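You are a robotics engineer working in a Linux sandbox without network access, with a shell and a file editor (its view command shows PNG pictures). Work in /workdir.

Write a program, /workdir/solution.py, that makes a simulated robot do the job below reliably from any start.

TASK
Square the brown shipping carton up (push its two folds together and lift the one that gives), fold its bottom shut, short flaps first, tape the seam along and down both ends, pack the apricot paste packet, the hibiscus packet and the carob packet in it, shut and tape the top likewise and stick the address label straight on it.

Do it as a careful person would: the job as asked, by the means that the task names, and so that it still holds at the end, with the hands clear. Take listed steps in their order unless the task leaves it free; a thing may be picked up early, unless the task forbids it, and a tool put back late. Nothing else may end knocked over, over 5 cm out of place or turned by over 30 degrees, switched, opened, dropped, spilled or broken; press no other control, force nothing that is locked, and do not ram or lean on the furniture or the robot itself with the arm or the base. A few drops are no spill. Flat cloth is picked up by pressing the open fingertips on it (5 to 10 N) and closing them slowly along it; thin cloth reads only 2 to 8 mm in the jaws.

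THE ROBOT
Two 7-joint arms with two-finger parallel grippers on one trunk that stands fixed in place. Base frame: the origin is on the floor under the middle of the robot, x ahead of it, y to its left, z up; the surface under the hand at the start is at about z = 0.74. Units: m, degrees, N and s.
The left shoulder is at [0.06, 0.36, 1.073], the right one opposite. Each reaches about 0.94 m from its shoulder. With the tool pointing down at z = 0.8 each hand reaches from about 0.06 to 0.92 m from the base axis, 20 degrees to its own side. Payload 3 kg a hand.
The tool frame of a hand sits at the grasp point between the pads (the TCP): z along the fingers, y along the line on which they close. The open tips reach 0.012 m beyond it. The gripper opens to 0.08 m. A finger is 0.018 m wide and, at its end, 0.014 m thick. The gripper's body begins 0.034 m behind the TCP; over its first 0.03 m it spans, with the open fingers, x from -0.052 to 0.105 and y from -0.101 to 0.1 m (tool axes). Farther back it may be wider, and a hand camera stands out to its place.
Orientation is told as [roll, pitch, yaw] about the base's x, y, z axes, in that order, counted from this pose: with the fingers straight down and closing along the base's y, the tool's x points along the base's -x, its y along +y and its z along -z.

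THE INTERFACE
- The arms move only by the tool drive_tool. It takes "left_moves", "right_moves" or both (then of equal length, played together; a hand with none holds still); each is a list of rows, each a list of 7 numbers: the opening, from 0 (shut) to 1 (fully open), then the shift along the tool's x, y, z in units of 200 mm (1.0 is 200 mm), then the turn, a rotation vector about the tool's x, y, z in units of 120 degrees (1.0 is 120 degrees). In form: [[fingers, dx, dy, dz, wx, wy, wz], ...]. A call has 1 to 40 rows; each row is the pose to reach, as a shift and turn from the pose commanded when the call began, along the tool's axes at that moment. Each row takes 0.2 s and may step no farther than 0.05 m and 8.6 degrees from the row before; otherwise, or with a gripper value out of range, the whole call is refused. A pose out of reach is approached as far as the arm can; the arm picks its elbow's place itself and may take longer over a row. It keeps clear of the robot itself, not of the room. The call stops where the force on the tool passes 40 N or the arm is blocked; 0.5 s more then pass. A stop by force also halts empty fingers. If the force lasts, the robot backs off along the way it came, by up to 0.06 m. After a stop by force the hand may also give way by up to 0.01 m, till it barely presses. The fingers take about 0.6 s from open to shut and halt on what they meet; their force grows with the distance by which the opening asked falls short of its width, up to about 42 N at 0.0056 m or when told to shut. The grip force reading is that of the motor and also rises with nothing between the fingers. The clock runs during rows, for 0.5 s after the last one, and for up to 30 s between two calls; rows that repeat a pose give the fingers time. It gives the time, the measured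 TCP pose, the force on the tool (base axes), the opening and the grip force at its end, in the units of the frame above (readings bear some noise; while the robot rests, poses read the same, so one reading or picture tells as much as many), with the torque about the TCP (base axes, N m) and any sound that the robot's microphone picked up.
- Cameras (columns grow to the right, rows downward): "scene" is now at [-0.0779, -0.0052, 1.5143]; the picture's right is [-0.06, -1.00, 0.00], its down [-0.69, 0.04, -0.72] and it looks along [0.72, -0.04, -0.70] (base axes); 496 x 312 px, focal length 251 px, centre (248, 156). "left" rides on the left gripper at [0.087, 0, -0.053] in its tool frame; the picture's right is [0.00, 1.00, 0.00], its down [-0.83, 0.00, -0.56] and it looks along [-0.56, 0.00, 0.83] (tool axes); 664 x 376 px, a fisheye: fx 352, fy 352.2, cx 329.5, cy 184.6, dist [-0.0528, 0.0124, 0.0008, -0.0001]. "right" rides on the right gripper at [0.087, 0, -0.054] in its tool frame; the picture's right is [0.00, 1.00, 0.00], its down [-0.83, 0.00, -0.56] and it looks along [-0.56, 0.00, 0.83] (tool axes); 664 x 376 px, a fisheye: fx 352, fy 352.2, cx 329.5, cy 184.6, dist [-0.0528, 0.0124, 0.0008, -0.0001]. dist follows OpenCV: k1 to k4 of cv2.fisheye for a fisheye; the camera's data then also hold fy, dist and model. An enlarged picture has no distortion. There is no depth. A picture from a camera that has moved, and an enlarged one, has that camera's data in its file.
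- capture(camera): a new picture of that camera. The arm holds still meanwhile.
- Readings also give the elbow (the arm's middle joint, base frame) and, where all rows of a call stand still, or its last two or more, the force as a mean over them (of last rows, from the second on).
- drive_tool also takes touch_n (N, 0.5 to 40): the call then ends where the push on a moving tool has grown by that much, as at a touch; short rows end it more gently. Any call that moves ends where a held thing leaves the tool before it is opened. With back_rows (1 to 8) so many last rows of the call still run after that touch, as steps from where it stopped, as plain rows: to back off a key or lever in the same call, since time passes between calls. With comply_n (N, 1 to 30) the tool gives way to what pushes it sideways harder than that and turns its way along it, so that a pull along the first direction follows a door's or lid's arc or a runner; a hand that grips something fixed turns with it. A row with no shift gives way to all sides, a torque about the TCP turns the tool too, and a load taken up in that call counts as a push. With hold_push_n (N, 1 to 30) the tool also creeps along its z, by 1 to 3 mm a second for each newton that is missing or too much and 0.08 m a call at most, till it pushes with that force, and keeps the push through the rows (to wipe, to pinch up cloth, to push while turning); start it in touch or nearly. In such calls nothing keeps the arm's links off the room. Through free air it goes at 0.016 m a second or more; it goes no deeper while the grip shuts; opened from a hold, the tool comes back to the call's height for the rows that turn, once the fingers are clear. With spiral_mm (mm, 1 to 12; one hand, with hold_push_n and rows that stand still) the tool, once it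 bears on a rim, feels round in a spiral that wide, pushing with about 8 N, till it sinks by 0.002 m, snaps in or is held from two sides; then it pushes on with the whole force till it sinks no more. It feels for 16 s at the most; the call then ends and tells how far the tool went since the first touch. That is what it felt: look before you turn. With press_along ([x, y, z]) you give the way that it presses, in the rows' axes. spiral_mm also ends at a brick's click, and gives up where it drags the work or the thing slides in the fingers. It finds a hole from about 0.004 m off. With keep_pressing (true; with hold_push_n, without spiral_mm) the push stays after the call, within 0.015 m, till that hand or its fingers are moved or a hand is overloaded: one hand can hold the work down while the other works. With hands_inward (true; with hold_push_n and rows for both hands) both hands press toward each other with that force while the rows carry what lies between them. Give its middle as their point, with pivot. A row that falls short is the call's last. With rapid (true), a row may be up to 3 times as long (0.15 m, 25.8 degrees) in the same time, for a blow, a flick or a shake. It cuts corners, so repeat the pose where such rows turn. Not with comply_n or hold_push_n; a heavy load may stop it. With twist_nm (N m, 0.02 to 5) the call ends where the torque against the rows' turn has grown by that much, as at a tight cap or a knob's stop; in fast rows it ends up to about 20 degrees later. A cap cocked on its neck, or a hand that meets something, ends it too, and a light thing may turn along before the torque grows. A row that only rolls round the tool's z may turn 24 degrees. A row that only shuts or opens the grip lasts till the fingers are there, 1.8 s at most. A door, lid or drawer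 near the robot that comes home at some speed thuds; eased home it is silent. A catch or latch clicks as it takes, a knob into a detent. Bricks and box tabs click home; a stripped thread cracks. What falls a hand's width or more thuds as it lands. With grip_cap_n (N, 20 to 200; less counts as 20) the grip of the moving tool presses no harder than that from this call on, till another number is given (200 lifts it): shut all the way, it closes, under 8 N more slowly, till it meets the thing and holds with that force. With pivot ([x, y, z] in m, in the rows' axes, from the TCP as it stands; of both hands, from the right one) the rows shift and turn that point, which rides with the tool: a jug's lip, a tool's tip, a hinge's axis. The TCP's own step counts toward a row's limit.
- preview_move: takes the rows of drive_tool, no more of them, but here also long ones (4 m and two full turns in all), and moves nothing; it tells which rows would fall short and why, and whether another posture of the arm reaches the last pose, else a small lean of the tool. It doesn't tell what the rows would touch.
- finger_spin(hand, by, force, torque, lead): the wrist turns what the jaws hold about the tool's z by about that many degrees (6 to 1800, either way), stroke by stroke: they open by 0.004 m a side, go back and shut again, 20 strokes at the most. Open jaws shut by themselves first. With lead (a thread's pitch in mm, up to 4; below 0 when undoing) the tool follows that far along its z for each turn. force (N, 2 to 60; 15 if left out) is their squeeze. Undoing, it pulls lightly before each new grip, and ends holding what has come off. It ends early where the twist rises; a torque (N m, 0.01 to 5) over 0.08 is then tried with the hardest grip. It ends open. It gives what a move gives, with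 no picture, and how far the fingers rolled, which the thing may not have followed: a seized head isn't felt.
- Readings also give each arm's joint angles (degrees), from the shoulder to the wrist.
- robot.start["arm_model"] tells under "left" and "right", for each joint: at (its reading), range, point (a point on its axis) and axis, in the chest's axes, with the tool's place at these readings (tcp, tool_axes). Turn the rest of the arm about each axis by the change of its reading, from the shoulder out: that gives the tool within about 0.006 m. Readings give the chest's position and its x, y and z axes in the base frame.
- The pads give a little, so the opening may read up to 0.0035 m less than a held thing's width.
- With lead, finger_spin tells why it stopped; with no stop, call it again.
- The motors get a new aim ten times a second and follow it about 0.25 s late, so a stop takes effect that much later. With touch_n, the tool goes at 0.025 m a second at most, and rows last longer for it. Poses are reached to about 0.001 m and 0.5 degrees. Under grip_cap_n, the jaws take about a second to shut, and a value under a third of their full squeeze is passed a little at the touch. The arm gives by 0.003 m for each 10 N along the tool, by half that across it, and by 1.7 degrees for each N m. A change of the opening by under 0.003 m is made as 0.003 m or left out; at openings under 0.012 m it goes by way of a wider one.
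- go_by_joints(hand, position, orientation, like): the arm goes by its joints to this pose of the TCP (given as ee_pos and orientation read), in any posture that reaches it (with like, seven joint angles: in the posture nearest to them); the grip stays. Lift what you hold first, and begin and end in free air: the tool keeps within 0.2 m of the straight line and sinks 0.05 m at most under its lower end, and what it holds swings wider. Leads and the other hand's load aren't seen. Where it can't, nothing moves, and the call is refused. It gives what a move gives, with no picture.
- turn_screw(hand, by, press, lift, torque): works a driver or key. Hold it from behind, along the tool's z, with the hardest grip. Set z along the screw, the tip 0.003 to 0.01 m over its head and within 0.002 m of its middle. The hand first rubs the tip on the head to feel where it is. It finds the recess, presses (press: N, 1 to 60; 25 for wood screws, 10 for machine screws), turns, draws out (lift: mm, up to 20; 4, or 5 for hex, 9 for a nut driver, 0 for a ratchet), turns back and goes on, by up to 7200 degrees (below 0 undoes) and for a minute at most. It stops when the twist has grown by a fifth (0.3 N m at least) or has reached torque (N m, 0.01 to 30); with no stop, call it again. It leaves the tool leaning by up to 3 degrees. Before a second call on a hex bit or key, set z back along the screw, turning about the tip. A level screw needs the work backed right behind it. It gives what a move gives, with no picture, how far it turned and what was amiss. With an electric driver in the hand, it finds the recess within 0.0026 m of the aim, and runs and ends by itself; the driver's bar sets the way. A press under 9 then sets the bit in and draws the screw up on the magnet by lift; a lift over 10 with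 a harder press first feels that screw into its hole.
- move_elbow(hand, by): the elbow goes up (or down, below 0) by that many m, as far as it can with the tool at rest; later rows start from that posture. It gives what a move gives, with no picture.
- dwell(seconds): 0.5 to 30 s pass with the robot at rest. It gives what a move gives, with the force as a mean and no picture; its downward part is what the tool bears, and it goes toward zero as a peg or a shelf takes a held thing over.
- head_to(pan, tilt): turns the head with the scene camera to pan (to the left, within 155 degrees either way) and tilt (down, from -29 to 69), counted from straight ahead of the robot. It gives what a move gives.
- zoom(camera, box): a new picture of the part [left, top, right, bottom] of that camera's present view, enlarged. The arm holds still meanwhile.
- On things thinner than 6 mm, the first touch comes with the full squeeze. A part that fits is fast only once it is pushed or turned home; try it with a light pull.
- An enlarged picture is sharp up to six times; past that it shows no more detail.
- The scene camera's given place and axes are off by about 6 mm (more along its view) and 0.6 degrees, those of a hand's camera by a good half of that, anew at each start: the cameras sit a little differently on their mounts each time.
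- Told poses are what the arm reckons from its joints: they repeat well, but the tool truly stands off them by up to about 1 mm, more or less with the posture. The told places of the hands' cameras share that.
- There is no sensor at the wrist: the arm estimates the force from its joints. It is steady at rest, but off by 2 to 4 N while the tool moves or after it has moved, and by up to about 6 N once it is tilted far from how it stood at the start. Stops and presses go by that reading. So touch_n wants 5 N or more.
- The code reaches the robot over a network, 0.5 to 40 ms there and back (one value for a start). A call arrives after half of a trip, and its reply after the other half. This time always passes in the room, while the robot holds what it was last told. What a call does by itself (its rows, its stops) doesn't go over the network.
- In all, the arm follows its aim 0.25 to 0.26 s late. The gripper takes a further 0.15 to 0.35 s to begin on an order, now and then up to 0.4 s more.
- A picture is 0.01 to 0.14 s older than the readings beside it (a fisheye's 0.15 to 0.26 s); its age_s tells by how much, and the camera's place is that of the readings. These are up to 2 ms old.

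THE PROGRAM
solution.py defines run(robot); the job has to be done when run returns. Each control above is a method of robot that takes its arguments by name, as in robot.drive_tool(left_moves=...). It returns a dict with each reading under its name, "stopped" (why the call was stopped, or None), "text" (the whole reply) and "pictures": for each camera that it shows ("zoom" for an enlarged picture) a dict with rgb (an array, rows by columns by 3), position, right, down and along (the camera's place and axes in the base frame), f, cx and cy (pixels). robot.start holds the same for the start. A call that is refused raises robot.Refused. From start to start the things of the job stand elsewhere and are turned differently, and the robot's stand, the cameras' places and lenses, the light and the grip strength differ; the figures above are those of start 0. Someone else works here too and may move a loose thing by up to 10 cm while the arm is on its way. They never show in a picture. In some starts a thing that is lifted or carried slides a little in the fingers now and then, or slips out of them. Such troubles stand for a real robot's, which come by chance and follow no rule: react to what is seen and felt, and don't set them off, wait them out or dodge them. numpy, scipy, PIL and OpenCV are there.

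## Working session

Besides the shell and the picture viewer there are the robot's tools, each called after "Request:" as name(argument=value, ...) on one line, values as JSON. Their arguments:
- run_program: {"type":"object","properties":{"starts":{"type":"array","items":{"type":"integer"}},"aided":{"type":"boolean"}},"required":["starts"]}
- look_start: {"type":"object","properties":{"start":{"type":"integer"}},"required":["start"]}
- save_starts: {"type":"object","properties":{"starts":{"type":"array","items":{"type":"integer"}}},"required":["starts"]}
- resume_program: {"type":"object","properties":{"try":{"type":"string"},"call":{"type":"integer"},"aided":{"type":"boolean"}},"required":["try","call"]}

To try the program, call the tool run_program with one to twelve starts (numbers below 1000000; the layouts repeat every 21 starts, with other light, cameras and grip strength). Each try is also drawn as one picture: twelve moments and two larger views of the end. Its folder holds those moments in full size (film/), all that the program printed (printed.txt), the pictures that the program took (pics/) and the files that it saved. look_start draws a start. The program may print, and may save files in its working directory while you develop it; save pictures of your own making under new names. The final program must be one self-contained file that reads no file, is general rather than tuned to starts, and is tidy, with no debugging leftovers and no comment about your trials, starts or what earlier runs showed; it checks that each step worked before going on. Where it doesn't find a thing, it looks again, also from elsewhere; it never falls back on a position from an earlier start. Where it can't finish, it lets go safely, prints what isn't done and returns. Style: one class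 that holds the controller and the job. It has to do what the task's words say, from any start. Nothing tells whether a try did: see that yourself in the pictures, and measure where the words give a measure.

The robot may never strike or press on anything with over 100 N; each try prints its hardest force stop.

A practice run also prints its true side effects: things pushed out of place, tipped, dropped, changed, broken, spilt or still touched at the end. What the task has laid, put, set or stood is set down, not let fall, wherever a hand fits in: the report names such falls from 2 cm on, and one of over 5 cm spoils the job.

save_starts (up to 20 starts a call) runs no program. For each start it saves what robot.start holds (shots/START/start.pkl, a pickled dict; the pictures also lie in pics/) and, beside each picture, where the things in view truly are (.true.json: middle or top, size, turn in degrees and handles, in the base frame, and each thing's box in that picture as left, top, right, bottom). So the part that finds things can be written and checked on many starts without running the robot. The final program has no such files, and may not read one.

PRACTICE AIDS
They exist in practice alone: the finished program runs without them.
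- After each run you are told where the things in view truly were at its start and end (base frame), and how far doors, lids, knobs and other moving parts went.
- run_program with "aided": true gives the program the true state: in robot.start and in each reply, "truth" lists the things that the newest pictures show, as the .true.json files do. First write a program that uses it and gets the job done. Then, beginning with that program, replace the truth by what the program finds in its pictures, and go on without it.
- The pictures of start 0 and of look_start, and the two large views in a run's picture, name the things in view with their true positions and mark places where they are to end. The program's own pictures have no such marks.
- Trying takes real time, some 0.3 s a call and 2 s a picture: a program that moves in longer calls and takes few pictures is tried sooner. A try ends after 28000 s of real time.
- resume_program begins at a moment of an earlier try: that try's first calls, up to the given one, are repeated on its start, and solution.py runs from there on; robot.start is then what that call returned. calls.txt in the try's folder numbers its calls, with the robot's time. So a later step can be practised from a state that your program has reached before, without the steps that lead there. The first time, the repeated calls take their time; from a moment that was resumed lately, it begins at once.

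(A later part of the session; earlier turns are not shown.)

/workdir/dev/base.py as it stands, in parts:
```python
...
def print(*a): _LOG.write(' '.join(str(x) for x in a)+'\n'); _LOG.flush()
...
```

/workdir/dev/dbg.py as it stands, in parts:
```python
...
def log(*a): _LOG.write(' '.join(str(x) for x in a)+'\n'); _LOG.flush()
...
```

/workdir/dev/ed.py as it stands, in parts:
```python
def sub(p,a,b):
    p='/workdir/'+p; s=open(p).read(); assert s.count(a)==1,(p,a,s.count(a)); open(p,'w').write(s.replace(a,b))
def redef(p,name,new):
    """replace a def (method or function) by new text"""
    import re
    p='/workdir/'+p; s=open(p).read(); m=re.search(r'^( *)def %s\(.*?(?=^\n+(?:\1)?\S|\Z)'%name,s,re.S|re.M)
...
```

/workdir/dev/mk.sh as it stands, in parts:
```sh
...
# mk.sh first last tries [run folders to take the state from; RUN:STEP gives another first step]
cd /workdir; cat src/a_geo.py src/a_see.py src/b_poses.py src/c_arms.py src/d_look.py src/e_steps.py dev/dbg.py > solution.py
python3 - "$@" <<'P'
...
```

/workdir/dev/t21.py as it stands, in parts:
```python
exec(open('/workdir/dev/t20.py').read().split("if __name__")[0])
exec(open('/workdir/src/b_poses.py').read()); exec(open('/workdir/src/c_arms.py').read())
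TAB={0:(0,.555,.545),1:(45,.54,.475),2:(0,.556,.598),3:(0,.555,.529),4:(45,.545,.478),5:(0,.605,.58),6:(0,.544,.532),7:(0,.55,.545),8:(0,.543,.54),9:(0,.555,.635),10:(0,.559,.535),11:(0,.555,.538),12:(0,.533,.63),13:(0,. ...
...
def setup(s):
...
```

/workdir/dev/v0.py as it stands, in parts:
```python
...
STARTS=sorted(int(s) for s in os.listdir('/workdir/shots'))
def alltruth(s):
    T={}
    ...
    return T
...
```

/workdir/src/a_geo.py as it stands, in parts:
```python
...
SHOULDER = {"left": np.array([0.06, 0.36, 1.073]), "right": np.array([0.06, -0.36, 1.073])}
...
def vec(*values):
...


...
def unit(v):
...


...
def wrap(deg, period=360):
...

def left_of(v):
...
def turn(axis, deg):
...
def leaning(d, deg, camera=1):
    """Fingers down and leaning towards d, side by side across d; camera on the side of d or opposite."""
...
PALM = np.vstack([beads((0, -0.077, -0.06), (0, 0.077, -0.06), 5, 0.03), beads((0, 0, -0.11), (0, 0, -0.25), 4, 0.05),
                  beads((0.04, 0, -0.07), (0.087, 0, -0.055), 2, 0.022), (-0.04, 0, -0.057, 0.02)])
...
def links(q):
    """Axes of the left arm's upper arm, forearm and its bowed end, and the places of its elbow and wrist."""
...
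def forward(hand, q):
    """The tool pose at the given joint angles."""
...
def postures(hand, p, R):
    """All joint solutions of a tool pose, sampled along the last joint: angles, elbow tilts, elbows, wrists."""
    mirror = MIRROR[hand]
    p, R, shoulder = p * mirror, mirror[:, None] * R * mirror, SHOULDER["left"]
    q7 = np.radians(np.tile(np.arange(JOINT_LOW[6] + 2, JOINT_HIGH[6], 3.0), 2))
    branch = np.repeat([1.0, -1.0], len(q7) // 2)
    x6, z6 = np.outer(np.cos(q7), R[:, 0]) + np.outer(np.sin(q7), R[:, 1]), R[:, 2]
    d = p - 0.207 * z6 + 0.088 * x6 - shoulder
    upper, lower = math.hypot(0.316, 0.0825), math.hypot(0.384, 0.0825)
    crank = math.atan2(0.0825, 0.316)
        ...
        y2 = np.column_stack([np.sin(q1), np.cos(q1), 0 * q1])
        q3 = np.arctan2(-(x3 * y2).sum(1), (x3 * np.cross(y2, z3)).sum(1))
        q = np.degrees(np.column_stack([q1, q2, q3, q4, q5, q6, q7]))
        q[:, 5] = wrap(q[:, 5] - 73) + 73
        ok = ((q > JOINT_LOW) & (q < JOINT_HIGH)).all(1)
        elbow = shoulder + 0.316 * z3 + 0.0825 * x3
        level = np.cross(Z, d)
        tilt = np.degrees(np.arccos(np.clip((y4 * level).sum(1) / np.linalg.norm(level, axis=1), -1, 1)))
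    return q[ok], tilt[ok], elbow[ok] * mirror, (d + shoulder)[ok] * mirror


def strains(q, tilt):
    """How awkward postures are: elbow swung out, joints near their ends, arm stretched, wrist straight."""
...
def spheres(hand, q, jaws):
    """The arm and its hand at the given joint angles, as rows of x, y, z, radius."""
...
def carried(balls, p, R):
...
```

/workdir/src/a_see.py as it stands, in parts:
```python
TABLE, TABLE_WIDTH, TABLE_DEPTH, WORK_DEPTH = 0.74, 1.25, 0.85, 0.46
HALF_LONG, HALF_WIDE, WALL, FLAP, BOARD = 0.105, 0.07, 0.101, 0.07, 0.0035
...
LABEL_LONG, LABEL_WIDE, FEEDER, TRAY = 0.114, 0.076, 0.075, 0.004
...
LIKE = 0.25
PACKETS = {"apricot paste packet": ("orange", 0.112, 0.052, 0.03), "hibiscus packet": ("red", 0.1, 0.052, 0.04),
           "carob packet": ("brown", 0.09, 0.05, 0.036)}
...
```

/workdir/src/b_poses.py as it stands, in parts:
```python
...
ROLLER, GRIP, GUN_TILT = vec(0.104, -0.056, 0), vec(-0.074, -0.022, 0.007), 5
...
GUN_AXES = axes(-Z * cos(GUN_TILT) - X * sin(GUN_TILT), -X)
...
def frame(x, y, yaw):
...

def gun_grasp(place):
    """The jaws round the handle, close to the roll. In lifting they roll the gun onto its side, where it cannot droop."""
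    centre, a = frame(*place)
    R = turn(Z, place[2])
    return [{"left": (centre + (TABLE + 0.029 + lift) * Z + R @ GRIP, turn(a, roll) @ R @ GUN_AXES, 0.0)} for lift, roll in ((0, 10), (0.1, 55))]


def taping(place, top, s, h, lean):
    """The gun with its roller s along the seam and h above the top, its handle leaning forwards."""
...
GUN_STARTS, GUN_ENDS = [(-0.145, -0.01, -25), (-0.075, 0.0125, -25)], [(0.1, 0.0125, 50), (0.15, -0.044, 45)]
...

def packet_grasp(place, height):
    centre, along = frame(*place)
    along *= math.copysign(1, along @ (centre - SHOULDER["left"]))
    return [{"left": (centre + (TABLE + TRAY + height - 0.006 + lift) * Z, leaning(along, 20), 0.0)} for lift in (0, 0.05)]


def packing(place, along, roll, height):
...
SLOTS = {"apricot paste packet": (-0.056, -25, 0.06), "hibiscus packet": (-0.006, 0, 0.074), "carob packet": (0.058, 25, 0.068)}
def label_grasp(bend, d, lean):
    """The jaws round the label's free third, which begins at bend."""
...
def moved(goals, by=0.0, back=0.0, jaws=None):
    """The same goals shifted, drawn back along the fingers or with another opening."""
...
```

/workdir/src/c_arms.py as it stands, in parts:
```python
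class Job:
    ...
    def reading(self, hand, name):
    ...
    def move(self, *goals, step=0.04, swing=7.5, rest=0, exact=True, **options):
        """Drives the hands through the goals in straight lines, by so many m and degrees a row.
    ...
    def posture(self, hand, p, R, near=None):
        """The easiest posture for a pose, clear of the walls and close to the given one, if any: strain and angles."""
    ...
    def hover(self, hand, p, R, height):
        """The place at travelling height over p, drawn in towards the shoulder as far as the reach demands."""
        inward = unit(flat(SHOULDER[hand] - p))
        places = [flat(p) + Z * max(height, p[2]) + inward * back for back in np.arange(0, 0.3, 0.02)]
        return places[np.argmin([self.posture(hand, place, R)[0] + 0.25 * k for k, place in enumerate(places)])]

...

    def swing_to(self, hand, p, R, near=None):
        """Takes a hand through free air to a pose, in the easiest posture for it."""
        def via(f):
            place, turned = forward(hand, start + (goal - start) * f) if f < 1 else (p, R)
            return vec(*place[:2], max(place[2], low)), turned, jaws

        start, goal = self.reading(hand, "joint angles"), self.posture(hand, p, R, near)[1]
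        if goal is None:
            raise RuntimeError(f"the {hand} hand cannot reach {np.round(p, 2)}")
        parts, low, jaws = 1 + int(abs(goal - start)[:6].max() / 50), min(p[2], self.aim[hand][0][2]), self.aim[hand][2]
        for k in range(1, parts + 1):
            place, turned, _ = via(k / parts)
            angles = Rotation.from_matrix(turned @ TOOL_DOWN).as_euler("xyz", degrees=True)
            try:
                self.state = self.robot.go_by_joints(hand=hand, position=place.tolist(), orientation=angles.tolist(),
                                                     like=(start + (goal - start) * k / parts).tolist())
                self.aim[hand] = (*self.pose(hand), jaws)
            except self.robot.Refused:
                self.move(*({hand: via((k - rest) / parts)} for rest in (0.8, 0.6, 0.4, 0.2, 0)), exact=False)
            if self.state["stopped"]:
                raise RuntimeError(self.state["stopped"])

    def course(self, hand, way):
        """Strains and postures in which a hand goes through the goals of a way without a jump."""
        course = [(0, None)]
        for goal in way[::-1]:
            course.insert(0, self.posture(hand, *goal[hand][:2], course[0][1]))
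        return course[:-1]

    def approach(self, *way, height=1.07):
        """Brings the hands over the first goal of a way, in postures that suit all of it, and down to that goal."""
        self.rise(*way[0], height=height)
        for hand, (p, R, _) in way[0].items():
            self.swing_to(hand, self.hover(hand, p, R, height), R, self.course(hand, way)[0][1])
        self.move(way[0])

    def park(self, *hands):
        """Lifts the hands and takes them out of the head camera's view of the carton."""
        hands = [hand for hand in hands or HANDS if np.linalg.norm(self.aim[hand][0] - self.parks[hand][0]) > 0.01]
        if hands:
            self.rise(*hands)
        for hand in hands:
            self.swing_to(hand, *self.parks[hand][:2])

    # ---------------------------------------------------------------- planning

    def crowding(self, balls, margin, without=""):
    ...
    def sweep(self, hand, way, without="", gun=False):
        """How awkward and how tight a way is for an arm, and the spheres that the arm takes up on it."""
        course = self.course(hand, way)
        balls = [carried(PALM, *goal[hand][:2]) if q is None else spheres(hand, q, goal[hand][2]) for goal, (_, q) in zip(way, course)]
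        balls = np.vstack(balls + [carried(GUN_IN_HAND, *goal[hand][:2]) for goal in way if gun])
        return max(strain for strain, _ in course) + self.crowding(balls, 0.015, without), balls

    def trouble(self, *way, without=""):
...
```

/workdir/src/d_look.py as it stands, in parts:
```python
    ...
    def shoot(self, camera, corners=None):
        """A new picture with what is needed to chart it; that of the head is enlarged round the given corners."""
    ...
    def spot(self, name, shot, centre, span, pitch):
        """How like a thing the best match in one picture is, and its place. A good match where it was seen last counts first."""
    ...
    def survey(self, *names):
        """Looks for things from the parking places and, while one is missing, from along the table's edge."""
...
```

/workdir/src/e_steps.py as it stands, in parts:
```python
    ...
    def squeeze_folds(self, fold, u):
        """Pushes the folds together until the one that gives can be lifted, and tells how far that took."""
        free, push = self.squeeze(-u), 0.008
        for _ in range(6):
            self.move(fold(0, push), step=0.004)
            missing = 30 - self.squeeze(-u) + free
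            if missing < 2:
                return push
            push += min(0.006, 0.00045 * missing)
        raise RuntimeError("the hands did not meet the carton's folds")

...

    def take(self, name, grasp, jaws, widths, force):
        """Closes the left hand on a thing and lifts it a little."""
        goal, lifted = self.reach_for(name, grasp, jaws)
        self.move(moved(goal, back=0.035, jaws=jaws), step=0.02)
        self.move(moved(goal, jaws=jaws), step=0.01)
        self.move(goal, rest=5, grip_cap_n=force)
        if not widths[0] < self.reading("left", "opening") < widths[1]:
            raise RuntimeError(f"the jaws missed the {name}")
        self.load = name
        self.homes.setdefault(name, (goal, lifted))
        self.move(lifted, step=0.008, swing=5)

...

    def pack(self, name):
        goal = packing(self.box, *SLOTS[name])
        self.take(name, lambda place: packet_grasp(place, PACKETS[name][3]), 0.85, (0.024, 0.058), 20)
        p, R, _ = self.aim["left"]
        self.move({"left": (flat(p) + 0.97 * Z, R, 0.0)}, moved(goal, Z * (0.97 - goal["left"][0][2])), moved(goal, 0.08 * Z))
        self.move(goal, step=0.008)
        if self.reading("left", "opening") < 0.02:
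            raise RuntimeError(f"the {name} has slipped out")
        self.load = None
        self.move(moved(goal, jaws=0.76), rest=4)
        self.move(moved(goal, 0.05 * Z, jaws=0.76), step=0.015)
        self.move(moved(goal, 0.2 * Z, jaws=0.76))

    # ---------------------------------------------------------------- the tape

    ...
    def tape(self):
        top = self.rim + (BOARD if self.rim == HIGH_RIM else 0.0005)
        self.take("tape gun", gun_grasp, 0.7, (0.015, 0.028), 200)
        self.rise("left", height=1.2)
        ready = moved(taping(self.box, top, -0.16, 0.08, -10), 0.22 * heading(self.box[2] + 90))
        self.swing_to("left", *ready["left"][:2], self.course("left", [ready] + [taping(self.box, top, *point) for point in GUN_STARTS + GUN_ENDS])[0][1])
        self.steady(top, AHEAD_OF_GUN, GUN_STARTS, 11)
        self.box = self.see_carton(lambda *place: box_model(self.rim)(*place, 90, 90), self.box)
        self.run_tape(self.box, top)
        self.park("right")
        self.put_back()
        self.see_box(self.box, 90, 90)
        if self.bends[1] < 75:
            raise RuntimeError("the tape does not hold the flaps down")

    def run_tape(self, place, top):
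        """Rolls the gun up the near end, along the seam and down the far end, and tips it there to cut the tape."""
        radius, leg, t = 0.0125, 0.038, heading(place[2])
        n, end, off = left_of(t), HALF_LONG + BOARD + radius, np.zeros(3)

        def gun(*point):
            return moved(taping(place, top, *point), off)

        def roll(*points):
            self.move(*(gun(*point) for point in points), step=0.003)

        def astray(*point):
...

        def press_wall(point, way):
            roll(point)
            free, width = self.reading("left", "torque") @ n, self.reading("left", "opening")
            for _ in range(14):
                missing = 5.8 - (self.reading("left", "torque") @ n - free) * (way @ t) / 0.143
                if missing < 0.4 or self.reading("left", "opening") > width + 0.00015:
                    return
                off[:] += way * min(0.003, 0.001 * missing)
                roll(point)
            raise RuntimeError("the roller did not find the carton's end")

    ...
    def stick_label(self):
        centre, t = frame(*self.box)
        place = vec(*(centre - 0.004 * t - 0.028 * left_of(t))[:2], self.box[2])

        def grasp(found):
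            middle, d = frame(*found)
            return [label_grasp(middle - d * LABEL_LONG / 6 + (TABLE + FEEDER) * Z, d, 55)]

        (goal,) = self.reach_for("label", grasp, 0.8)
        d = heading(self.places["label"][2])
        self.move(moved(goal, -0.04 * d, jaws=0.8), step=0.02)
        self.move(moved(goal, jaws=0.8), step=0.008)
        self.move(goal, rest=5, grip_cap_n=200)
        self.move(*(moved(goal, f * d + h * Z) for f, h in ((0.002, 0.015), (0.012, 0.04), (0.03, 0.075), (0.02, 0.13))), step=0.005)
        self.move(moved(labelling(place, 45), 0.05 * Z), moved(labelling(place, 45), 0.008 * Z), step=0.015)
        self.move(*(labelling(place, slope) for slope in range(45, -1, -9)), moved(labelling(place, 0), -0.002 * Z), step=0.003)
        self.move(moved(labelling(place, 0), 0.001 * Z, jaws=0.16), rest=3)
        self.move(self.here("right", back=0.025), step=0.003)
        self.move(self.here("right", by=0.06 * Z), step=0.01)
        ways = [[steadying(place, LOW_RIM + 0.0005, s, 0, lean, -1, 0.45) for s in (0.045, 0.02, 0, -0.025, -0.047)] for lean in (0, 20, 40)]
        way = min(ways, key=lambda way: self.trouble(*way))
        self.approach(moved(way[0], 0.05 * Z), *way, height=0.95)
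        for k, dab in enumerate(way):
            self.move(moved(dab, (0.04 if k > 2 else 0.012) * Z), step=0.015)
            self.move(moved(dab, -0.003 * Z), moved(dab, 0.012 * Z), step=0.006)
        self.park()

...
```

```bash
cd /workdir; cat > dev/t42.py <<'P'
exec(open('/workdir/dev/v0.py').read())
import re
def swiv(q):
    up,lo,bow,el,wr=links(q); d=wr-SHOULDER['left']; lev=unit(np.cross(Z,d)); y=up[:,1]
    return math.degrees(math.atan2(np.cross(lev,y)@unit(d),lev@y))
for run in sys.argv[1:]:
  last={}
  for line in open(f'/workdir/runs/{run}/log.txt'):
    m=re.match(r'#(\d+) t\d+ (\S+) (dr|go)',line)
    if not m: continue
    for h,q in re.findall(r'\| ([LR])\[[^|]*?q\[([^\]]*)\]',line):
        q=vec(*q.split()); hand='left' if h=='L' else 'right'
        if m[3]=='dr' and h in last:
            q0=last[h]; (p0,R0),(p1,R1)=forward(hand,q0),forward(hand,q); w=Rotation.from_matrix(R0.T@R1).as_rotvec(); t=q0
            if np.linalg.norm(p1-p0)>0.1 or np.linalg.norm(w)>0.5 or abs(swiv(q)-swiv(q0))>6:
                for f in np.linspace(0.2,1,5):
                    Q=postures(hand,p0+f*(p1-p0),R0@Rotation.from_rotvec(w*f).as_matrix())[0]
                    if len(Q): t=Q[np.argmin(np.linalg.norm(Q-t,axis=1))]
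                print(m[1],m[2][-22:],h,'sw %.0f -> %.0f (least motion %.0f)'%(swiv(q0),swiv(q),swiv(t)),q0.astype(int),q.astype(int))
        last[h]=q
P
python3 dev/t42.py 053_start4 054_start0 | awk '{d=$7-$5; if (d>5||d<-5||NR%6==0) print}' | tr -s ' ' | cut -c1-150 | head -60
```

```text
33 .lay_out.drag.approach L sw 1 -> 10 (least motion 11) [ 26 2 -29 117 1 62 -48] [ 18 33 -19 124 22 27 -62]
35 square_up.lay_out.drag L sw 10 -> 1 (least motion -1) [ 16 35 -17 123 23 25 -63] [ 2 36 -1 118 1 26 -126]
53 square_up.approach L sw -2 -> -2 (least motion -0) [ -12 34 3 70 -2 76 -135] [ -12 52 2 81 -2 47 -134]
57 square_up L sw -1 -> -9 (least motion -13) [ -11 54 1 84 -3 41 -132] [ -18 58 11 76 8 64 -140]
63 square_up R sw -8 -> -10 (least motion -14) [40 51 10 76 -8 34 -4] [45 82 10 29 -6 34 -8]
75 and_up.tumble.approach R sw 54 -> 40 (least motion 42) [103 63 -66 93 68 2 -64] [ 85 78 -38 77 70 -20 -67]
76 stand_up.tumble R sw 40 -> 61 (least motion 61) [ 85 78 -38 77 70 -20 -67] [ 92 89 -55 74 78 -9 -58]
77 stand_up.tumble L sw -5 -> 8 (least motion 3) [ -26 63 6 65 52 90 -190] [ -15 46 -11 84 39 104 -107]
77 stand_up.tumble R sw 61 -> -45 (least motion 49) [ 92 89 -55 74 78 -9 -58] [ 9 72 48 65 19 53 -54]
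103 fold_long_flaps.bring L sw 1 -> -1 (least motion -2) [ 6 19 -4 109 2 56 89] [ 4 7 6 126 -4 48 23]
116 laps.see_box.park.rise R sw -5 -> -4 (least motion -12) [ 41 51 7 65 36 46 -77] [ 41 46 6 59 32 56 -69]
135 tape.steady R sw -6 -> -12 (least motion -4) [ 36 46 8 76 -72 9 -110] [ 42 62 14 52 -64 21 -120]
136 tape.steady R sw -12 -> -19 (least motion -19) [ 42 62 14 52 -64 21 -120] [ 38 70 20 49 -62 11 -135]
141 tape.run_tape L sw -4 -> 2 (least motion -17) [-42 -12 -18 142 58 132 32] [-32 -36 3 169 86 111 31]
145 _off.put_back.approach L sw 1 -> 4 (least motion 5) [ -45 3 -9 100 -6 64 -108] [ -46 31 -8 120 -4 17 -106]
152 back_off R sw -20 -> -13 (least motion -18) [ 37 70 21 50 -61 11 -136] [ 37 61 15 62 -66 7 -125]
153 back_off.park.rise R sw -13 -> -22 (least motion -20) [ 37 61 15 62 -66 7 -125] [ 31 51 28 65 -57 18 -140]
158 ake.reach_for.approach L sw 3 -> 9 (least motion 5) [ -29 6 -25 116 -4 46 -108] [ -34 27 -20 123 8 19 -115]
165 tape.rise L sw 9 -> 2 (least motion 2) [ -38 33 -17 119 10 17 -114] [ -28 4 -28 99 -4 65 -108]
171 tape.steady R sw 1 -> 4 (least motion 4) [44 44 -1 75 71 26 94] [ 52 59 -5 55 62 25 111]
175 tape.run_tape L sw -6 -> -0 (least motion -0) [-40 -19 -18 149 61 126 36] [-27 -11 -1 165 73 108 0]
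109 tape.take L sw -3 -> 22 (least motion 18) [ 1 74 3 46 -11 51 -82] [ 19 58 -25 87 -11 -17 -59]
110 tape.rise L sw 22 -> 4 (least motion 4) [ 19 58 -25 87 -11 -17 -59] [ 8 27 -9 85 -14 14 -73]
123 tape.run_tape L sw -2 -> -2 (least motion -3) [ 10 -42 -3 168 109 70 38] [ 20 6 17 144 144 68 -8]
173 tape.put_back.approach L sw -0 -> 27 (least motion 25) [ 0 27 1 84 -25 15 -65] [ 21 60 -31 86 -25 -18 -42]
174 tape.put_back L sw 27 -> -14 (least motion -11) [ 21 60 -31 86 -25 -18 -42] [ -4 73 14 48 -23 51 -77]
188 turn_over.tumble L sw -6 -> -12 (least motion -19) [ 8 32 11 117 138 32 -203] [ 5 62 13 67 54 87 -68]
188 turn_over.tumble R sw -13 -> -3 (least motion -7) [ 3 52 16 86 68 52 -168] [ 0 57 4 74 55 95 -76]
191 r.tumble.approach.rise L sw -11 -> -11 (least motion -7) [ 3 62 12 68 53 88 -70] [ 0 43 16 72 55 95 -56]
201 over.see_box.park.rise L sw -2 -> -2 (least motion 9) [ 10 69 2 58 57 94 -70] [ 9 46 3 64 58 103 -55]
221 t_flaps.bring.approach R sw 0 -> -1 (least motion 1) [ 22 46 0 51 -2 80 -65] [ 22 48 1 66 -2 63 -65]
224 open_short_flaps.bring R sw -1 -> 9 (least motion 12) [ 22 52 1 66 -2 59 -65] [ 34 32 -18 102 8 49 14]
234 ort_flaps.spread_flaps R sw -3 -> -5 (least motion 0) [ 7 23 8 107 25 46 -90] [ 1 31 9 111 28 38 -101]
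```

```bash
cd /workdir; python3 - <<'P'
exec(open('dev/ed.py').read())
sub('src/a_geo.py','"""All joint solutions of a tool pose, sampled along the last joint: angles, elbow tilts, elbows, wrists."""','"""All joint solutions of a tool pose, sampled along the last joint: angles, elbow tilts, elbows, wrists, forearm ends."""')
sub('src/a_geo.py','return q[ok], tilt[ok], elbow[ok] * mirror, (d + shoulder)[ok] * mirror','''wrist = (d + shoulder)[ok]
    return q[ok], tilt[ok], elbow[ok] * mirror, wrist * mirror, (wrist - 0.08 * np.cross(z6, x6[ok])) * mirror''')
redef('src/c_arms.py','posture','''
    def course(self, hand, way):
        """How awkward a way is for an arm at best, and its postures at the goals, None at those out of reach.

        From its first posture on the arm moves its joints as little as it can; where one of them runs out, it swings round."""
        (middle, ahead), cost, tracks, last = frame(*self.table), np.zeros(1), [], None
        for p, R, _ in (goal[hand] for goal in way):
            q, tilt, *joints = postures(hand, p, R)
            if not len(q):
                cost = np.maximum(cost, 30 + 100 * abs(np.linalg.norm(p - 0.207 * R[:, 2] - SHOULDER[hand]) - 0.5))
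                tracks.append(None)
                continue
            strain = strains(q, tilt)
            for joint, room in zip(joints, (0.15, 0.09, 0.09)):
                strain += (np.clip(abs((joint - middle) @ left_of(ahead)) + room - TABLE_WIDTH / 2, 0, None) / 0.015) ** 2
            if last:
                nearest = ((q * q).sum(1) - 2 * last[2] @ q.T).argmin(1)
                usual = 30 + 250 * math.dist(p, last[0]) + 75 * np.linalg.norm(cv2.Rodrigues(R.T @ last[1])[0])
                q, strain = q[nearest], strain[nearest] + (np.clip(abs(q[nearest] - last[2]).max(1) - usual, 0, None) / 8) ** 2
            cost, last = np.maximum(cost, 30 * np.tanh(strain / 30)), (p, R, q)
            tracks.append(q)
        best = (cost + 0.01 * strain).argmin() if last else 0
        return cost[best], [None if q is None else q[best] for q in tracks]
''')
s=open('src/c_arms.py').read()
i=s.index('    def course(self, hand, way):\n        """Strains and postures'); j=s.index('    def approach(')
open('src/c_arms.py','w').write(s[:i]+s[j:])
sub('src/c_arms.py','self.posture(hand, place, R)[0] + 0.25 * k','self.course(hand, [{hand: (place, R, 0)}])[0] + 0.25 * k')
sub('src/c_arms.py','''    def swing_to(self, hand, p, R, near=None):
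        """Takes a hand through free air to a pose, in the easiest posture for it."""''','''    def swing_to(self, hand, p, R, way=()):
        """Takes a hand through free air to a pose, in the easiest posture for it and for the way that follows."""''')
sub('src/c_arms.py','self.posture(hand, p, R, near)[1]','self.course(hand, [{hand: (p, R, 0)}, *way])[1][0]')
sub('src/c_arms.py','R, self.course(hand, way)[0][1])','R, way)')
sub('src/c_arms.py','''        course = self.course(hand, way)
        balls = [carried(PALM, *goal[hand][:2]) if q is None else spheres(hand, q, goal[hand][2]) for goal, (_, q) in zip(way, course)]''','''        strain, track = self.course(hand, way)
        balls = [carried(PALM, *goal[hand][:2]) if q is None else spheres(hand, q, goal[hand][2]) for goal, q in zip(way, track)]''')
sub('src/c_arms.py','return max(strain for strain, _ in course) + self','return strain + self')
sub('src/e_steps.py','self.course("left", [ready] + [taping(self.box, top, *point) for point in GUN_STARTS + GUN_ENDS])[0][1])','[taping(self.box, top, *point) for point in GUN_STARTS + GUN_ENDS])')
redef('src/b_poses.py','gun_grasp','''
def gun_grasps(place):
    """The jaws round the handle, close to the roll. In lifting they roll the gun towards its edge, so that it does not droop."""
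    centre, a = frame(*place)
    R = turn(Z, place[2])
    return [[{"left": (centre + (TABLE + 0.029 + lift) * Z + R @ GRIP, turn(a, roll) @ R @ GUN_AXES, 0.0)} for lift, roll in zip((0, 0.08), rolls)]
            for rolls in ((0, -40), (0, 40), (10, 40))]
''')
redef('src/b_poses.py','packet_grasp','''
def packet_grasps(place, height):
    centre, along = frame(*place)
    return [[{"left": (centre + (TABLE + TRAY + height - 0.006 + lift) * Z, turn(along, roll) @ leaning(way * along, 20), 0.0)} for lift in (0, 0.05)]
            for roll in (0, 8, -8) for way in (1, -1)]
''')
P
cat > dev/t43.py <<'P'
exec(open('/workdir/dev/t21.py').read().split("if __name__=='__main__':\n  for s in map")[0])
for s in range(21):
    j=setup(s); front,ahead=frame(*j.table); o='%d gun '%s+' '.join('%.1f'%j.trouble(*w,without='tape gun') for w in gun_grasps(j.places['tape gun']))
    n=max(PACKETS,key=lambda n:(frame(*j.places[n])[0]-front)@left_of(ahead))
    for n in (n,):
        o+=' | %s wall %d: '%(n[:5],1000*(0.625-(frame(*j.places[n])[0]-front)@left_of(ahead)))+' '.join('%.1f'%j.trouble(*w,without=n) for w in packet_grasps(j.places[n],PACKETS[n][3]))
    for m in PACKETS:
        if m!=n: o+=' | %.1f'%min(j.trouble(*w,without=m) for w in packet_grasps(j.places[m],PACKETS[m][3])[:2])
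    print(o)
P
python3 dev/t43.py
```

```text
0 gun 116.7 62.5 0.7 | apric wall 104: 16.4 14.2 14.4 13.7 34.2 25.3 | 0.0 | 0.3
1 gun 107.4 6.0 1.3 | carob wall 238: 0.4 1.4 0.6 1.3 1.5 2.2 | 3.5 | 0.1
2 gun 79.3 1.1 0.7 | apric wall 243: 4.0 3.5 13.1 12.9 5.6 4.5 | 0.0 | 0.4
3 gun 116.8 62.6 0.6 | apric wall 160: 4.3 3.5 13.5 12.9 9.5 4.5 | 0.0 | 0.4
4 gun 113.2 14.4 2.2 | apric wall 168: 4.0 3.6 13.7 13.0 5.0 4.6 | 0.1 | 0.4
5 gun 121.5 67.3 63.8 | carob wall 165: 0.4 0.9 0.5 3.0 1.4 1.9 | 3.5 | 0.0
6 gun 115.7 61.5 0.4 | apric wall 190: 4.4 3.5 13.2 12.9 5.8 4.5 | 0.0 | 0.4
7 gun 116.2 62.0 0.5 | carob wall 106: 11.7 5.5 22.0 20.0 2.4 2.5 | 3.5 | 0.0
8 gun 115.5 61.4 0.4 | apric wall 178: 4.5 3.5 13.9 12.9 5.6 4.5 | 0.0 | 0.4
9 gun 116.5 62.4 0.7 | apric wall 240: 4.2 3.5 13.3 12.9 5.3 4.5 | 0.0 | 0.4
10 gun 135.1 63.7 1.5 | apric wall 223: 4.3 3.5 13.5 12.9 6.7 4.5 | 0.0 | 0.4
11 gun 116.7 62.6 0.6 | carob wall 204: 0.3 0.9 0.5 1.8 1.4 1.8 | 3.5 | 0.0
12 gun 114.3 1.1 0.7 | apric wall 197: 4.1 3.5 13.2 12.9 5.5 4.5 | 0.0 | 0.4
13 gun 114.8 1.9 0.7 | apric wall 202: 4.6 3.5 13.5 12.9 5.6 4.5 | 0.0 | 0.4
14 gun 116.7 62.5 0.7 | carob wall 114: 0.4 2.6 1.4 10.7 1.5 2.1 | 3.5 | 0.0
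15 gun 111.0 62.2 0.7 | apric wall 129: 4.5 3.5 13.3 12.9 6.0 4.6 | 0.0 | 0.4
16 gun 44.8 2.2 1.7 | apric wall 205: 4.1 3.6 13.8 13.0 4.8 4.6 | 0.1 | 0.4
17 gun 117.3 63.1 0.7 | apric wall 143: 4.2 3.5 13.0 12.9 5.9 4.5 | 0.0 | 0.4
18 gun 128.9 63.0 0.7 | carob wall 225: 0.4 0.8 0.5 1.3 1.4 1.6 | 3.5 | 0.0
19 gun 116.8 62.6 0.6 | apric wall 165: 4.3 3.5 13.4 12.9 6.7 4.5 | 0.0 | 0.4
20 gun 132.9 62.6 0.6 | apric wall 156: 4.3 3.5 13.4 12.9 7.3 4.5 | 0.0 | 0.4
```

```bash
cd /workdir; sed -i 's/for rolls in ((0, -40), (0, 40), (10, 40))\]/for rolls in ((0, -30), (0, 35), (10, 40), (20, 45))]/; s/zip((0, 0.08), rolls)/zip((0, 0.09), rolls)/' src/b_poses.py; cat > dev/t44.py <<'P'
exec(open('/workdir/dev/t21.py').read().split("if __name__=='__main__':\n  for s in map")[0])
b=spheres('left',vec(-16,45,8,109,-12,7,-181),0.6); print('touching at y',np.sort(b[:,1]+b[:,3])[-5:],np.argsort(b[:,1]+b[:,3])[-5:])
j=setup(0); n='apricot paste packet'
for w in packet_grasps(j.places[n],0.03):
    c,tr=j.course('left',w); b=spheres('left',tr[0],0.85); print('%.1f'%c,tr[0].round(),'%.3f arm %.3f'%((b[:,1]+b[:,3]).max(),(b[:14,1]+b[:14,3]).max()))
for s in (0,1,2,4,5,10,16,18,20):
    j=setup(s); print(s,j.places['tape gun'],' '.join('%.1f'%j.trouble(*w,without='tape gun') for w in gun_grasps(j.places['tape gun'])))
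P
python3 dev/t44.py; grep -h "SPOT tape\|SPOT apri" runs/04[2-8]*/log.txt | sort | uniq | head -20; python3 - <<'P'
exec(open('/workdir/dev/v0.py').read())
for s in STARTS:
    T=alltruth(s)
    if 'red tape gun' in T or any('tin' in k or 'box' in k for k in T): print(s,{k[:12]:np.round(v['centre'],2).tolist()+[v['yaw']] for k,v in T.items() if not k.startswith('C') and 'packet' not in k and 'label' not in k})
P
```

```text
touching at y [0.498 0.502 0.507 0.542 0.546] [28  8 15  5 14]
1.2 [ -10.   44.    3.  110.    6.    6. -195.] 0.548 arm 0.518
0.0 [-6. 58. -0. 71. -3. 71. -6.] 0.548 arm 0.510
0.6 [  -6.   44.   -3.  109.  -23.    6. -168.] 0.540 arm 0.509
0.0 [-3. 58. -2. 72. -8. 70.  0.] 0.539 arm 0.496
7.8 [ -18.   45.   12.  108.   17.    9. -207.] 0.555 arm 0.547
0.0 [ -4.  59.  -6.  69.  10.  73. -15.] 0.555 arm 0.507
0 [  0.9     0.245 -90.   ] 72.3 62.5 0.6 13.3
1 [  0.529   0.752 -51.   ] 5.2 5.4 1.2 1.7
2 [  0.875   0.314 -93.   ] 69.9 0.7 0.7 0.8
4 [  0.483   0.802 -59.   ] 15.4 13.5 2.1 2.3
5 [  0.95   0.28 -90.  ] 77.2 67.3 63.8 60.4
10 [  0.911   0.245 -91.   ] 73.6 63.7 1.5 0.7
16 [  0.514   0.754 -45.   ] 0.1 1.5 1.6 1.6
18 [  0.907   0.352 -88.   ] 72.8 63.0 0.7 0.8
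20 [  0.901   0.253 -90.   ] 72.4 62.6 0.6 1.3
   SPOT apricot paste packet -0.01 [495 800 28] err [218 86 -14]
   SPOT apricot paste packet -0.01 [901 275 60] err [171 -166 61]
   SPOT apricot paste packet -0.08 [438 780 1] err [161 66 -41]
   SPOT apricot paste packet -1.00 False err None
   SPOT apricot paste packet 0.00 [431 796 57] err [154 82 15]
   SPOT apricot paste packet 0.01 [890 270 91] err [160 -171 -88]
   SPOT apricot paste packet 0.01 [891 270 90] err [161 -171 -89]
   SPOT apricot paste packet 0.02 [475 792 26] err [198 78 -16]
   SPOT apricot paste packet 0.02 [890 270 91] err [160 -171 -88]
   SPOT apricot paste packet 0.03 [904 257 70] err [187 -105 -86]
   SPOT apricot paste packet 0.06 [904 257 64] err [187 -105 88]
   SPOT apricot paste packet 0.07 [700 321 156] err [-5 9 -9]
   SPOT apricot paste packet 0.10 [532 755 149] err [233 75 -70]
   SPOT apricot paste packet 0.10 [898 276 68] err [168 -165 69]
   SPOT apricot paste packet 0.11 [456 778 -1] err [179 64 -43]
   SPOT apricot paste packet 0.12 [916 266 22] err [186 -175 23]
   SPOT apricot paste packet 0.13 [914 262 23] err [214 -133 33]
   SPOT apricot paste packet 0.14 [452 772 9] err [175 58 -33]
   SPOT apricot paste packet 0.14 [706 361 162] err [-11 -8 -12]
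   SPOT apricot paste packet 0.15 [916 265 23] err [186 -176 24]
1 {'red tape gun': [0.5, 0.78, 0.77, -51.0]}
2 {'red tape gun': [0.87, 0.35, 0.77, -93.0]}
4 {'red tape gun': [0.46, 0.83, 0.77, -59.0]}
10 {'red tape gun': [0.91, 0.28, 0.77, -91.0]}
15 {'red tape gun': [0.89, 0.3, 0.77, -96.0]}
16 {'red tape gun': [0.48, 0.78, 0.77, -45.0]}
18 {'red tape gun': [0.9, 0.39, 0.77, -88.0]}
20 {'red tape gun': [0.9, 0.29, 0.77, -90.0]}
22 {'red tape gun': [0.5, 0.78, 0.77, -51.0]}
37 {'red tape gun': [0.48, 0.78, 0.77, -45.0]}
```

```bash
cd /workdir; python3 - <<'P'
exec(open('dev/ed.py').read())
sub('src/b_poses.py','for roll in (0, 8, -8) for way in (1, -1)]','for roll in (0, 6, -6) for way in (1, -1)]')
redef('src/d_look.py','reach_for','''
    def reach_for(self, name, grasps, jaws):
        """Brings a hand close to a thing, looking at it from there until it is where it was thought; gives the easiest grasp."""
        for _ in range(4):
            place = self.places[name]
            choice = np.argmin([self.trouble(*way, without=name) for way in grasps(place)])
            way = grasps(place)[choice]
            (hand,) = way[0]
            near = moved(way[0], 0.04 * Z, 0.04, jaws)
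            self.approach(near, *way)
            like, found = self.spot(name, self.shoot(hand), place, 0.22, 0.0012)
            if like > LIKE:
                found[2] = place[2] + wrap(found[2] - place[2], 180 if name in PACKETS else 360)
                self.places[name] = found
                if math.dist(found[:2], place[:2]) < 0.02 and abs(found[2] - place[2]) < 12:
                    return grasps(found)[choice]
            else:
                self.survey(name)
        raise RuntimeError(f"the {name} was not where it had been seen")
''')
sub('src/e_steps.py','def take(self, name, grasp, jaws','def take(self, name, grasps, jaws')
sub('src/e_steps.py','self.reach_for(name, grasp, jaws)','self.reach_for(name, grasps, jaws)')
sub('src/e_steps.py','gun_grasp, 0.7','gun_grasps, 0.7')
sub('src/e_steps.py','''        def grasp(found):''','''        def grasps(found):''')
sub('src/e_steps.py','return [label_grasp(middle - d * LABEL_LONG / 6 + (TABLE + FEEDER) * Z, d, 55)]','return [[label_grasp(middle - d * LABEL_LONG / 6 + (TABLE + FEEDER) * Z, d, 55)]]')
sub('src/e_steps.py','self.reach_for("label", grasp, 0.8)','self.reach_for("label", grasps, 0.8)')
redef('src/e_steps.py','pack','''
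    def pack(self, name):
        goal = packing(self.box, *SLOTS[name])
        self.take(name, lambda place: packet_grasps(place, PACKETS[name][3]), 0.85, (0.024, 0.058), 20)
        self.approach(moved(goal, 0.08 * Z), goal, height=1.0)
        self.move(goal, step=0.008)
        if self.reading("left", "opening") < 0.02:
            raise RuntimeError(f"the {name} has slipped out")
        self.load = None
        del self.places[name]
        self.move(moved(goal, jaws=0.76), rest=4)
        self.move(moved(goal, 0.05 * Z, jaws=0.76), step=0.015)
        self.move(moved(goal, 0.2 * Z, jaws=0.76))
''')
sub('src/e_steps.py','''                if missing < 2:
                    return
            raise RuntimeError("the roller did not find the carton's top")''','''                if missing < 2 or pried():
                    return
            raise RuntimeError("the roller did not find the carton's top")''')
sub('src/e_steps.py','''            free, width = self.reading("left", "torque") @ n, self.reading("left", "opening")
''','''            free = self.reading("left", "torque") @ n
''')
sub('src/e_steps.py','self.reading("left", "opening") > width + 0.00015:','pried():')
sub('src/e_steps.py','''        def press_wall(point, way):''','''        def pried():
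            return self.reading("left", "opening") > width + 0.00025

        def press_wall(point, way):''')
sub('src/e_steps.py','''        n, end, off = left_of(t), HALF_LONG + BOARD + radius, np.zeros(3)''','''        n, end, off, width = left_of(t), HALF_LONG + BOARD + radius, np.zeros(3), self.reading("left", "opening")''')
P
dev/mk.sh 7 99 1 054_start0:11 053_start2 053_start4
```

```text
054_start0 resume at call 241
053_start2 resume at call 125
053_start4 resume at call 120
```

Request:
resume_program(try="053_start4", call=120, aided=true)

```text
start 4: the program ran to its end; ended at 645 s after 185 calls; force stops 0; side effects: none; picture: runs/058_start4/film.png
truly, at the start (base frame, m): brown shipping carton middle [0.562, 0.435, 0.742], turned -45.0 degrees; apricot paste packet middle [0.277, 0.714, 0.759], turned 42.0 degrees; brown shipping carton inside top [0.53, 0.404, 0.813], turned -45.0 degrees; hibiscus packet middle [0.334, 0.651, 0.764], turned 42.0 degrees; carob packet middle [0.391, 0.588, 0.762], turned 42.0 degrees; address label middle [0.824, 0.167, 0.815], turned -58.0 degrees; brown shipping carton left bottom flap middle [0.479, 0.402, 0.748], turned to 0.0 degrees (shut 90.0, open 0.0); packet tray middle [0.334, 0.651, 0.746], turned -48.0 degrees; brown shipping carton left wall middle [0.537, 0.46, 0.748], turned to 2.0 degrees (shut 90.0, open 0.0); brown shipping carton front bottom flap middle [0.501, 0.374, 0.742], turned to 0.0 degrees (shut 90.0, open 0.0); brown shipping carton left top flap middle [0.595, 0.519, 0.748], turned to 0.0 degrees (shut 90.0, open 0.0); brown shipping carton front top flap middle [0.623, 0.497, 0.742], turned to 0.0 degrees (shut 90.0, open 0.0); red tape gun middle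 [0.459, 0.831, 0.769], turned -59.0 degrees; brown shipping carton back bottom flap middle [0.6, 0.275, 0.751], turned to 0.0 degrees (shut 90.0, open 0.0); brown shipping carton right bottom flap middle [0.628, 0.253, 0.744], turned to -0.0 degrees (shut 90.0, open 0.0); brown shipping carton back wall middle [0.661, 0.337, 0.751], turned to 178.0 degrees (shut 90.0, open 0.0)
truly, at the end (base frame, m): brown shipping carton middle [0.669, 0.338, 0.792], turned -94.0 degrees; apricot paste packet middle [0.597, 0.278, 0.762], turned 178.0 degrees; brown shipping carton inside top [0.598, 0.344, 0.748], turned -94.0 degrees; hibiscus packet middle [0.601, 0.334, 0.765], turned 175.0 degrees; carob packet middle [0.391, 0.589, 0.762], turned 42.0 degrees; address label middle [0.824, 0.167, 0.815], turned -58.0 degrees; packet tray middle [0.334, 0.651, 0.746], turned -48.0 degrees; red tape gun middle [0.462, 0.835, 0.769], turned -57.0 degrees; brown shipping carton left top flap middle [0.606, 0.475, 0.862], turned to -49.8 degrees (shut 90.0, open 0.0); brown shipping carton left wall middle [0.606, 0.447, 0.792], turned to 87.3 degrees (shut 90.0, open 0.0); brown shipping carton back top flap middle [0.499, 0.345, 0.867], turned to -48.9 degrees (shut 90.0, open 0.0); brown shipping carton back wall middle [0.526, 0.343, 0.792], turned to 92.7 degrees (shut 90.0, open 0.0); brown shipping carton left bottom flap middle [0.605, 0.412, 0.746], turned to 89.9 degrees (shut 90.0, open 0.0); brown shipping carton back bottom flap middle [0.561, 0.34, 0.742], turned to 90.0 degrees (shut 90.0, open 0.0); brown shipping carton front bottom flap middle [0.634, 0.341, 0.742], turned to 90.2 degrees (shut 90.0, open 0.0); brown shipping carton right bottom flap middle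 [0.59, 0.27, 0.746], turned to 89.9 degrees (shut 90.0, open 0.0)
truly, parts that move: brown shipping carton left bottom flap turns from 90 (shut) to 0 (open) degrees: 0 at the start, 0 to 90 on the way, 89.9 at the end; brown shipping carton left wall turns from 90 (shut) to 0 (open) degrees: 2 at the start, 2 to 87.4 on the way, 87.3 at the end; brown shipping carton front bottom flap turns from 90 (shut) to 0 (open) degrees: 0 at the start, 0 to 90.3 on the way, 90.2 at the end; brown shipping carton left top flap turns from 90 (shut) to 0 (open) degrees: 0 at the start, -88.5 to 0.1 on the way, -49.8 at the end; brown shipping carton front top flap turns from 90 (shut) to 0 (open) degrees: 0 at the start, -88 to 1.4 on the way, -49.4 at the end; brown shipping carton back bottom flap turns from 90 (shut) to 0 (open) degrees: 0 at the start, 0 to 90.3 on the way, 90 at the end; brown shipping carton right bottom flap turns from 90 (shut) to 0 (open) degrees: -0 at the start, -0 to 90 on the way, 89.9 at the end; brown shipping carton back wall turns from 90 (shut) to 0 (open) degrees: 178 at the start, 92.6 to 178 on the way, 92.7 at the end
FAILED 13 pack the carob packet stopped in row 7 (left hand): the held thing left the tool; the commanded pose is now the measured one
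```

Request:
resume_program(try="054_start0", call=241, aided=true)

```text
start 0: the program ran to its end; ended at 552 s after 27 calls; force stops 0; side effects: parcel hibiscus was dropped, not set down; apricot paste packet was let fall 2 cm into its place; hibiscus packet was let fall 6 cm into its place; picture: runs/059_start0/film.png
truly, at the start (base frame, m): brown shipping carton middle [0.688, 0.038, 0.742], turned -85.0 degrees; apricot paste packet middle [0.73, 0.441, 0.759], turned -1.0 degrees; brown shipping carton inside top [0.643, 0.034, 0.813], turned -85.0 degrees; hibiscus packet middle [0.729, 0.356, 0.764], turned -1.0 degrees; carob packet middle [0.727, 0.271, 0.762], turned -1.0 degrees; address label middle [0.637, -0.451, 0.815], turned -73.0 degrees; brown shipping carton back wall middle [0.7, -0.102, 0.751], turned to 178.0 degrees (shut 90.0, open 0.0); brown shipping carton back bottom flap middle [0.614, -0.109, 0.751], turned to 0.0 degrees (shut 90.0, open 0.0); brown shipping carton back top flap middle [0.786, -0.094, 0.751], turned to 0.0 degrees (shut 90.0, open 0.0); packet tray middle [0.729, 0.356, 0.746], turned -91.0 degrees; brown shipping carton front bottom flap middle [0.602, 0.03, 0.742], turned to 0.0 degrees (shut 90.0, open 0.0); brown shipping carton left wall middle [0.685, 0.073, 0.748], turned to 2.0 degrees (shut 90.0, open 0.0); brown shipping carton front top flap middle [0.774, 0.045, 0.742], turned to 0.0 degrees (shut 90.0, open 0.0); brown shipping carton left bottom flap middle [0.603, 0.066, 0.748], turned to 0.0 degrees (shut 90.0, open 0.0); label feeder middle [0.662, -0.443, 0.777], turned -73.0 degrees; brown shipping carton left top flap middle [0.767, 0.08, 0.748], turned to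 0.0 degrees (shut 90.0, open 0.0)
truly, at the end (base frame, m): brown shipping carton middle [0.76, -0.072, 0.792], turned -94.0 degrees; apricot paste packet middle [0.691, -0.134, 0.762], turned -4.0 degrees; brown shipping carton inside top [0.689, -0.066, 0.748], turned -94.0 degrees; hibiscus packet middle [0.731, 0.36, 0.764], turned 4.0 degrees; carob packet middle [0.727, 0.271, 0.762], turned -1.0 degrees; address label middle [0.637, -0.451, 0.815], turned -73.0 degrees; packet tray middle [0.729, 0.356, 0.746], turned -91.0 degrees; red tape gun middle [0.902, 0.297, 0.769], turned -88.0 degrees; brown shipping carton left top flap middle [0.697, 0.064, 0.862], turned to -49.3 degrees (shut 90.0, open 0.0); brown shipping carton right top flap middle [0.68, -0.203, 0.863], turned to -48.7 degrees (shut 90.0, open 0.0); brown shipping carton left wall middle [0.696, 0.037, 0.792], turned to 87.3 degrees (shut 90.0, open 0.0); brown shipping carton back top flap middle [0.59, -0.066, 0.866], turned to -49.5 degrees (shut 90.0, open 0.0); brown shipping carton right wall middle [0.681, -0.176, 0.792], turned to 87.3 degrees (shut 90.0, open 0.0); brown shipping carton left bottom flap middle [0.695, 0.001, 0.746], turned to 89.9 degrees (shut 90.0, open 0.0); brown shipping carton back wall middle [0.617, -0.068, 0.792], turned to 92.7 degrees (shut 90.0, open 0.0); label feeder middle [0.662, -0.443, 0.777], turned -73.0 degrees
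truly, parts that move: brown shipping carton back wall turns from 90 (shut) to 0 (open) degrees: 178 at the start, 92 to 178 on the way, 92.7 at the end; brown shipping carton back bottom flap turns from 90 (shut) to 0 (open) degrees: 0 at the start, 0 to 90.3 on the way, 90 at the end; brown shipping carton back top flap turns from 90 (shut) to 0 (open) degrees: 0 at the start, -88.1 to 2.8 on the way, -49.5 at the end; brown shipping carton front bottom flap turns from 90 (shut) to 0 (open) degrees: 0 at the start, 0 to 90.3 on the way, 90.2 at the end; brown shipping carton left wall turns from 90 (shut) to 0 (open) degrees: 2 at the start, 2 to 88 on the way, 87.3 at the end; brown shipping carton front top flap turns from 90 (shut) to 0 (open) degrees: 0 at the start, -86.4 to 1.4 on the way, -48.6 at the end; brown shipping carton left bottom flap turns from 90 (shut) to 0 (open) degrees: 0 at the start, 0 to 90 on the way, 89.9 at the end; brown shipping carton left top flap turns from 90 (shut) to 0 (open) degrees: 0 at the start, -49.4 to 0 on the way, -49.3 at the end
FAILED 12 pack the hibiscus packet stopped in row 4 (left hand): the held thing left the tool; the commanded pose is now the measured one
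```

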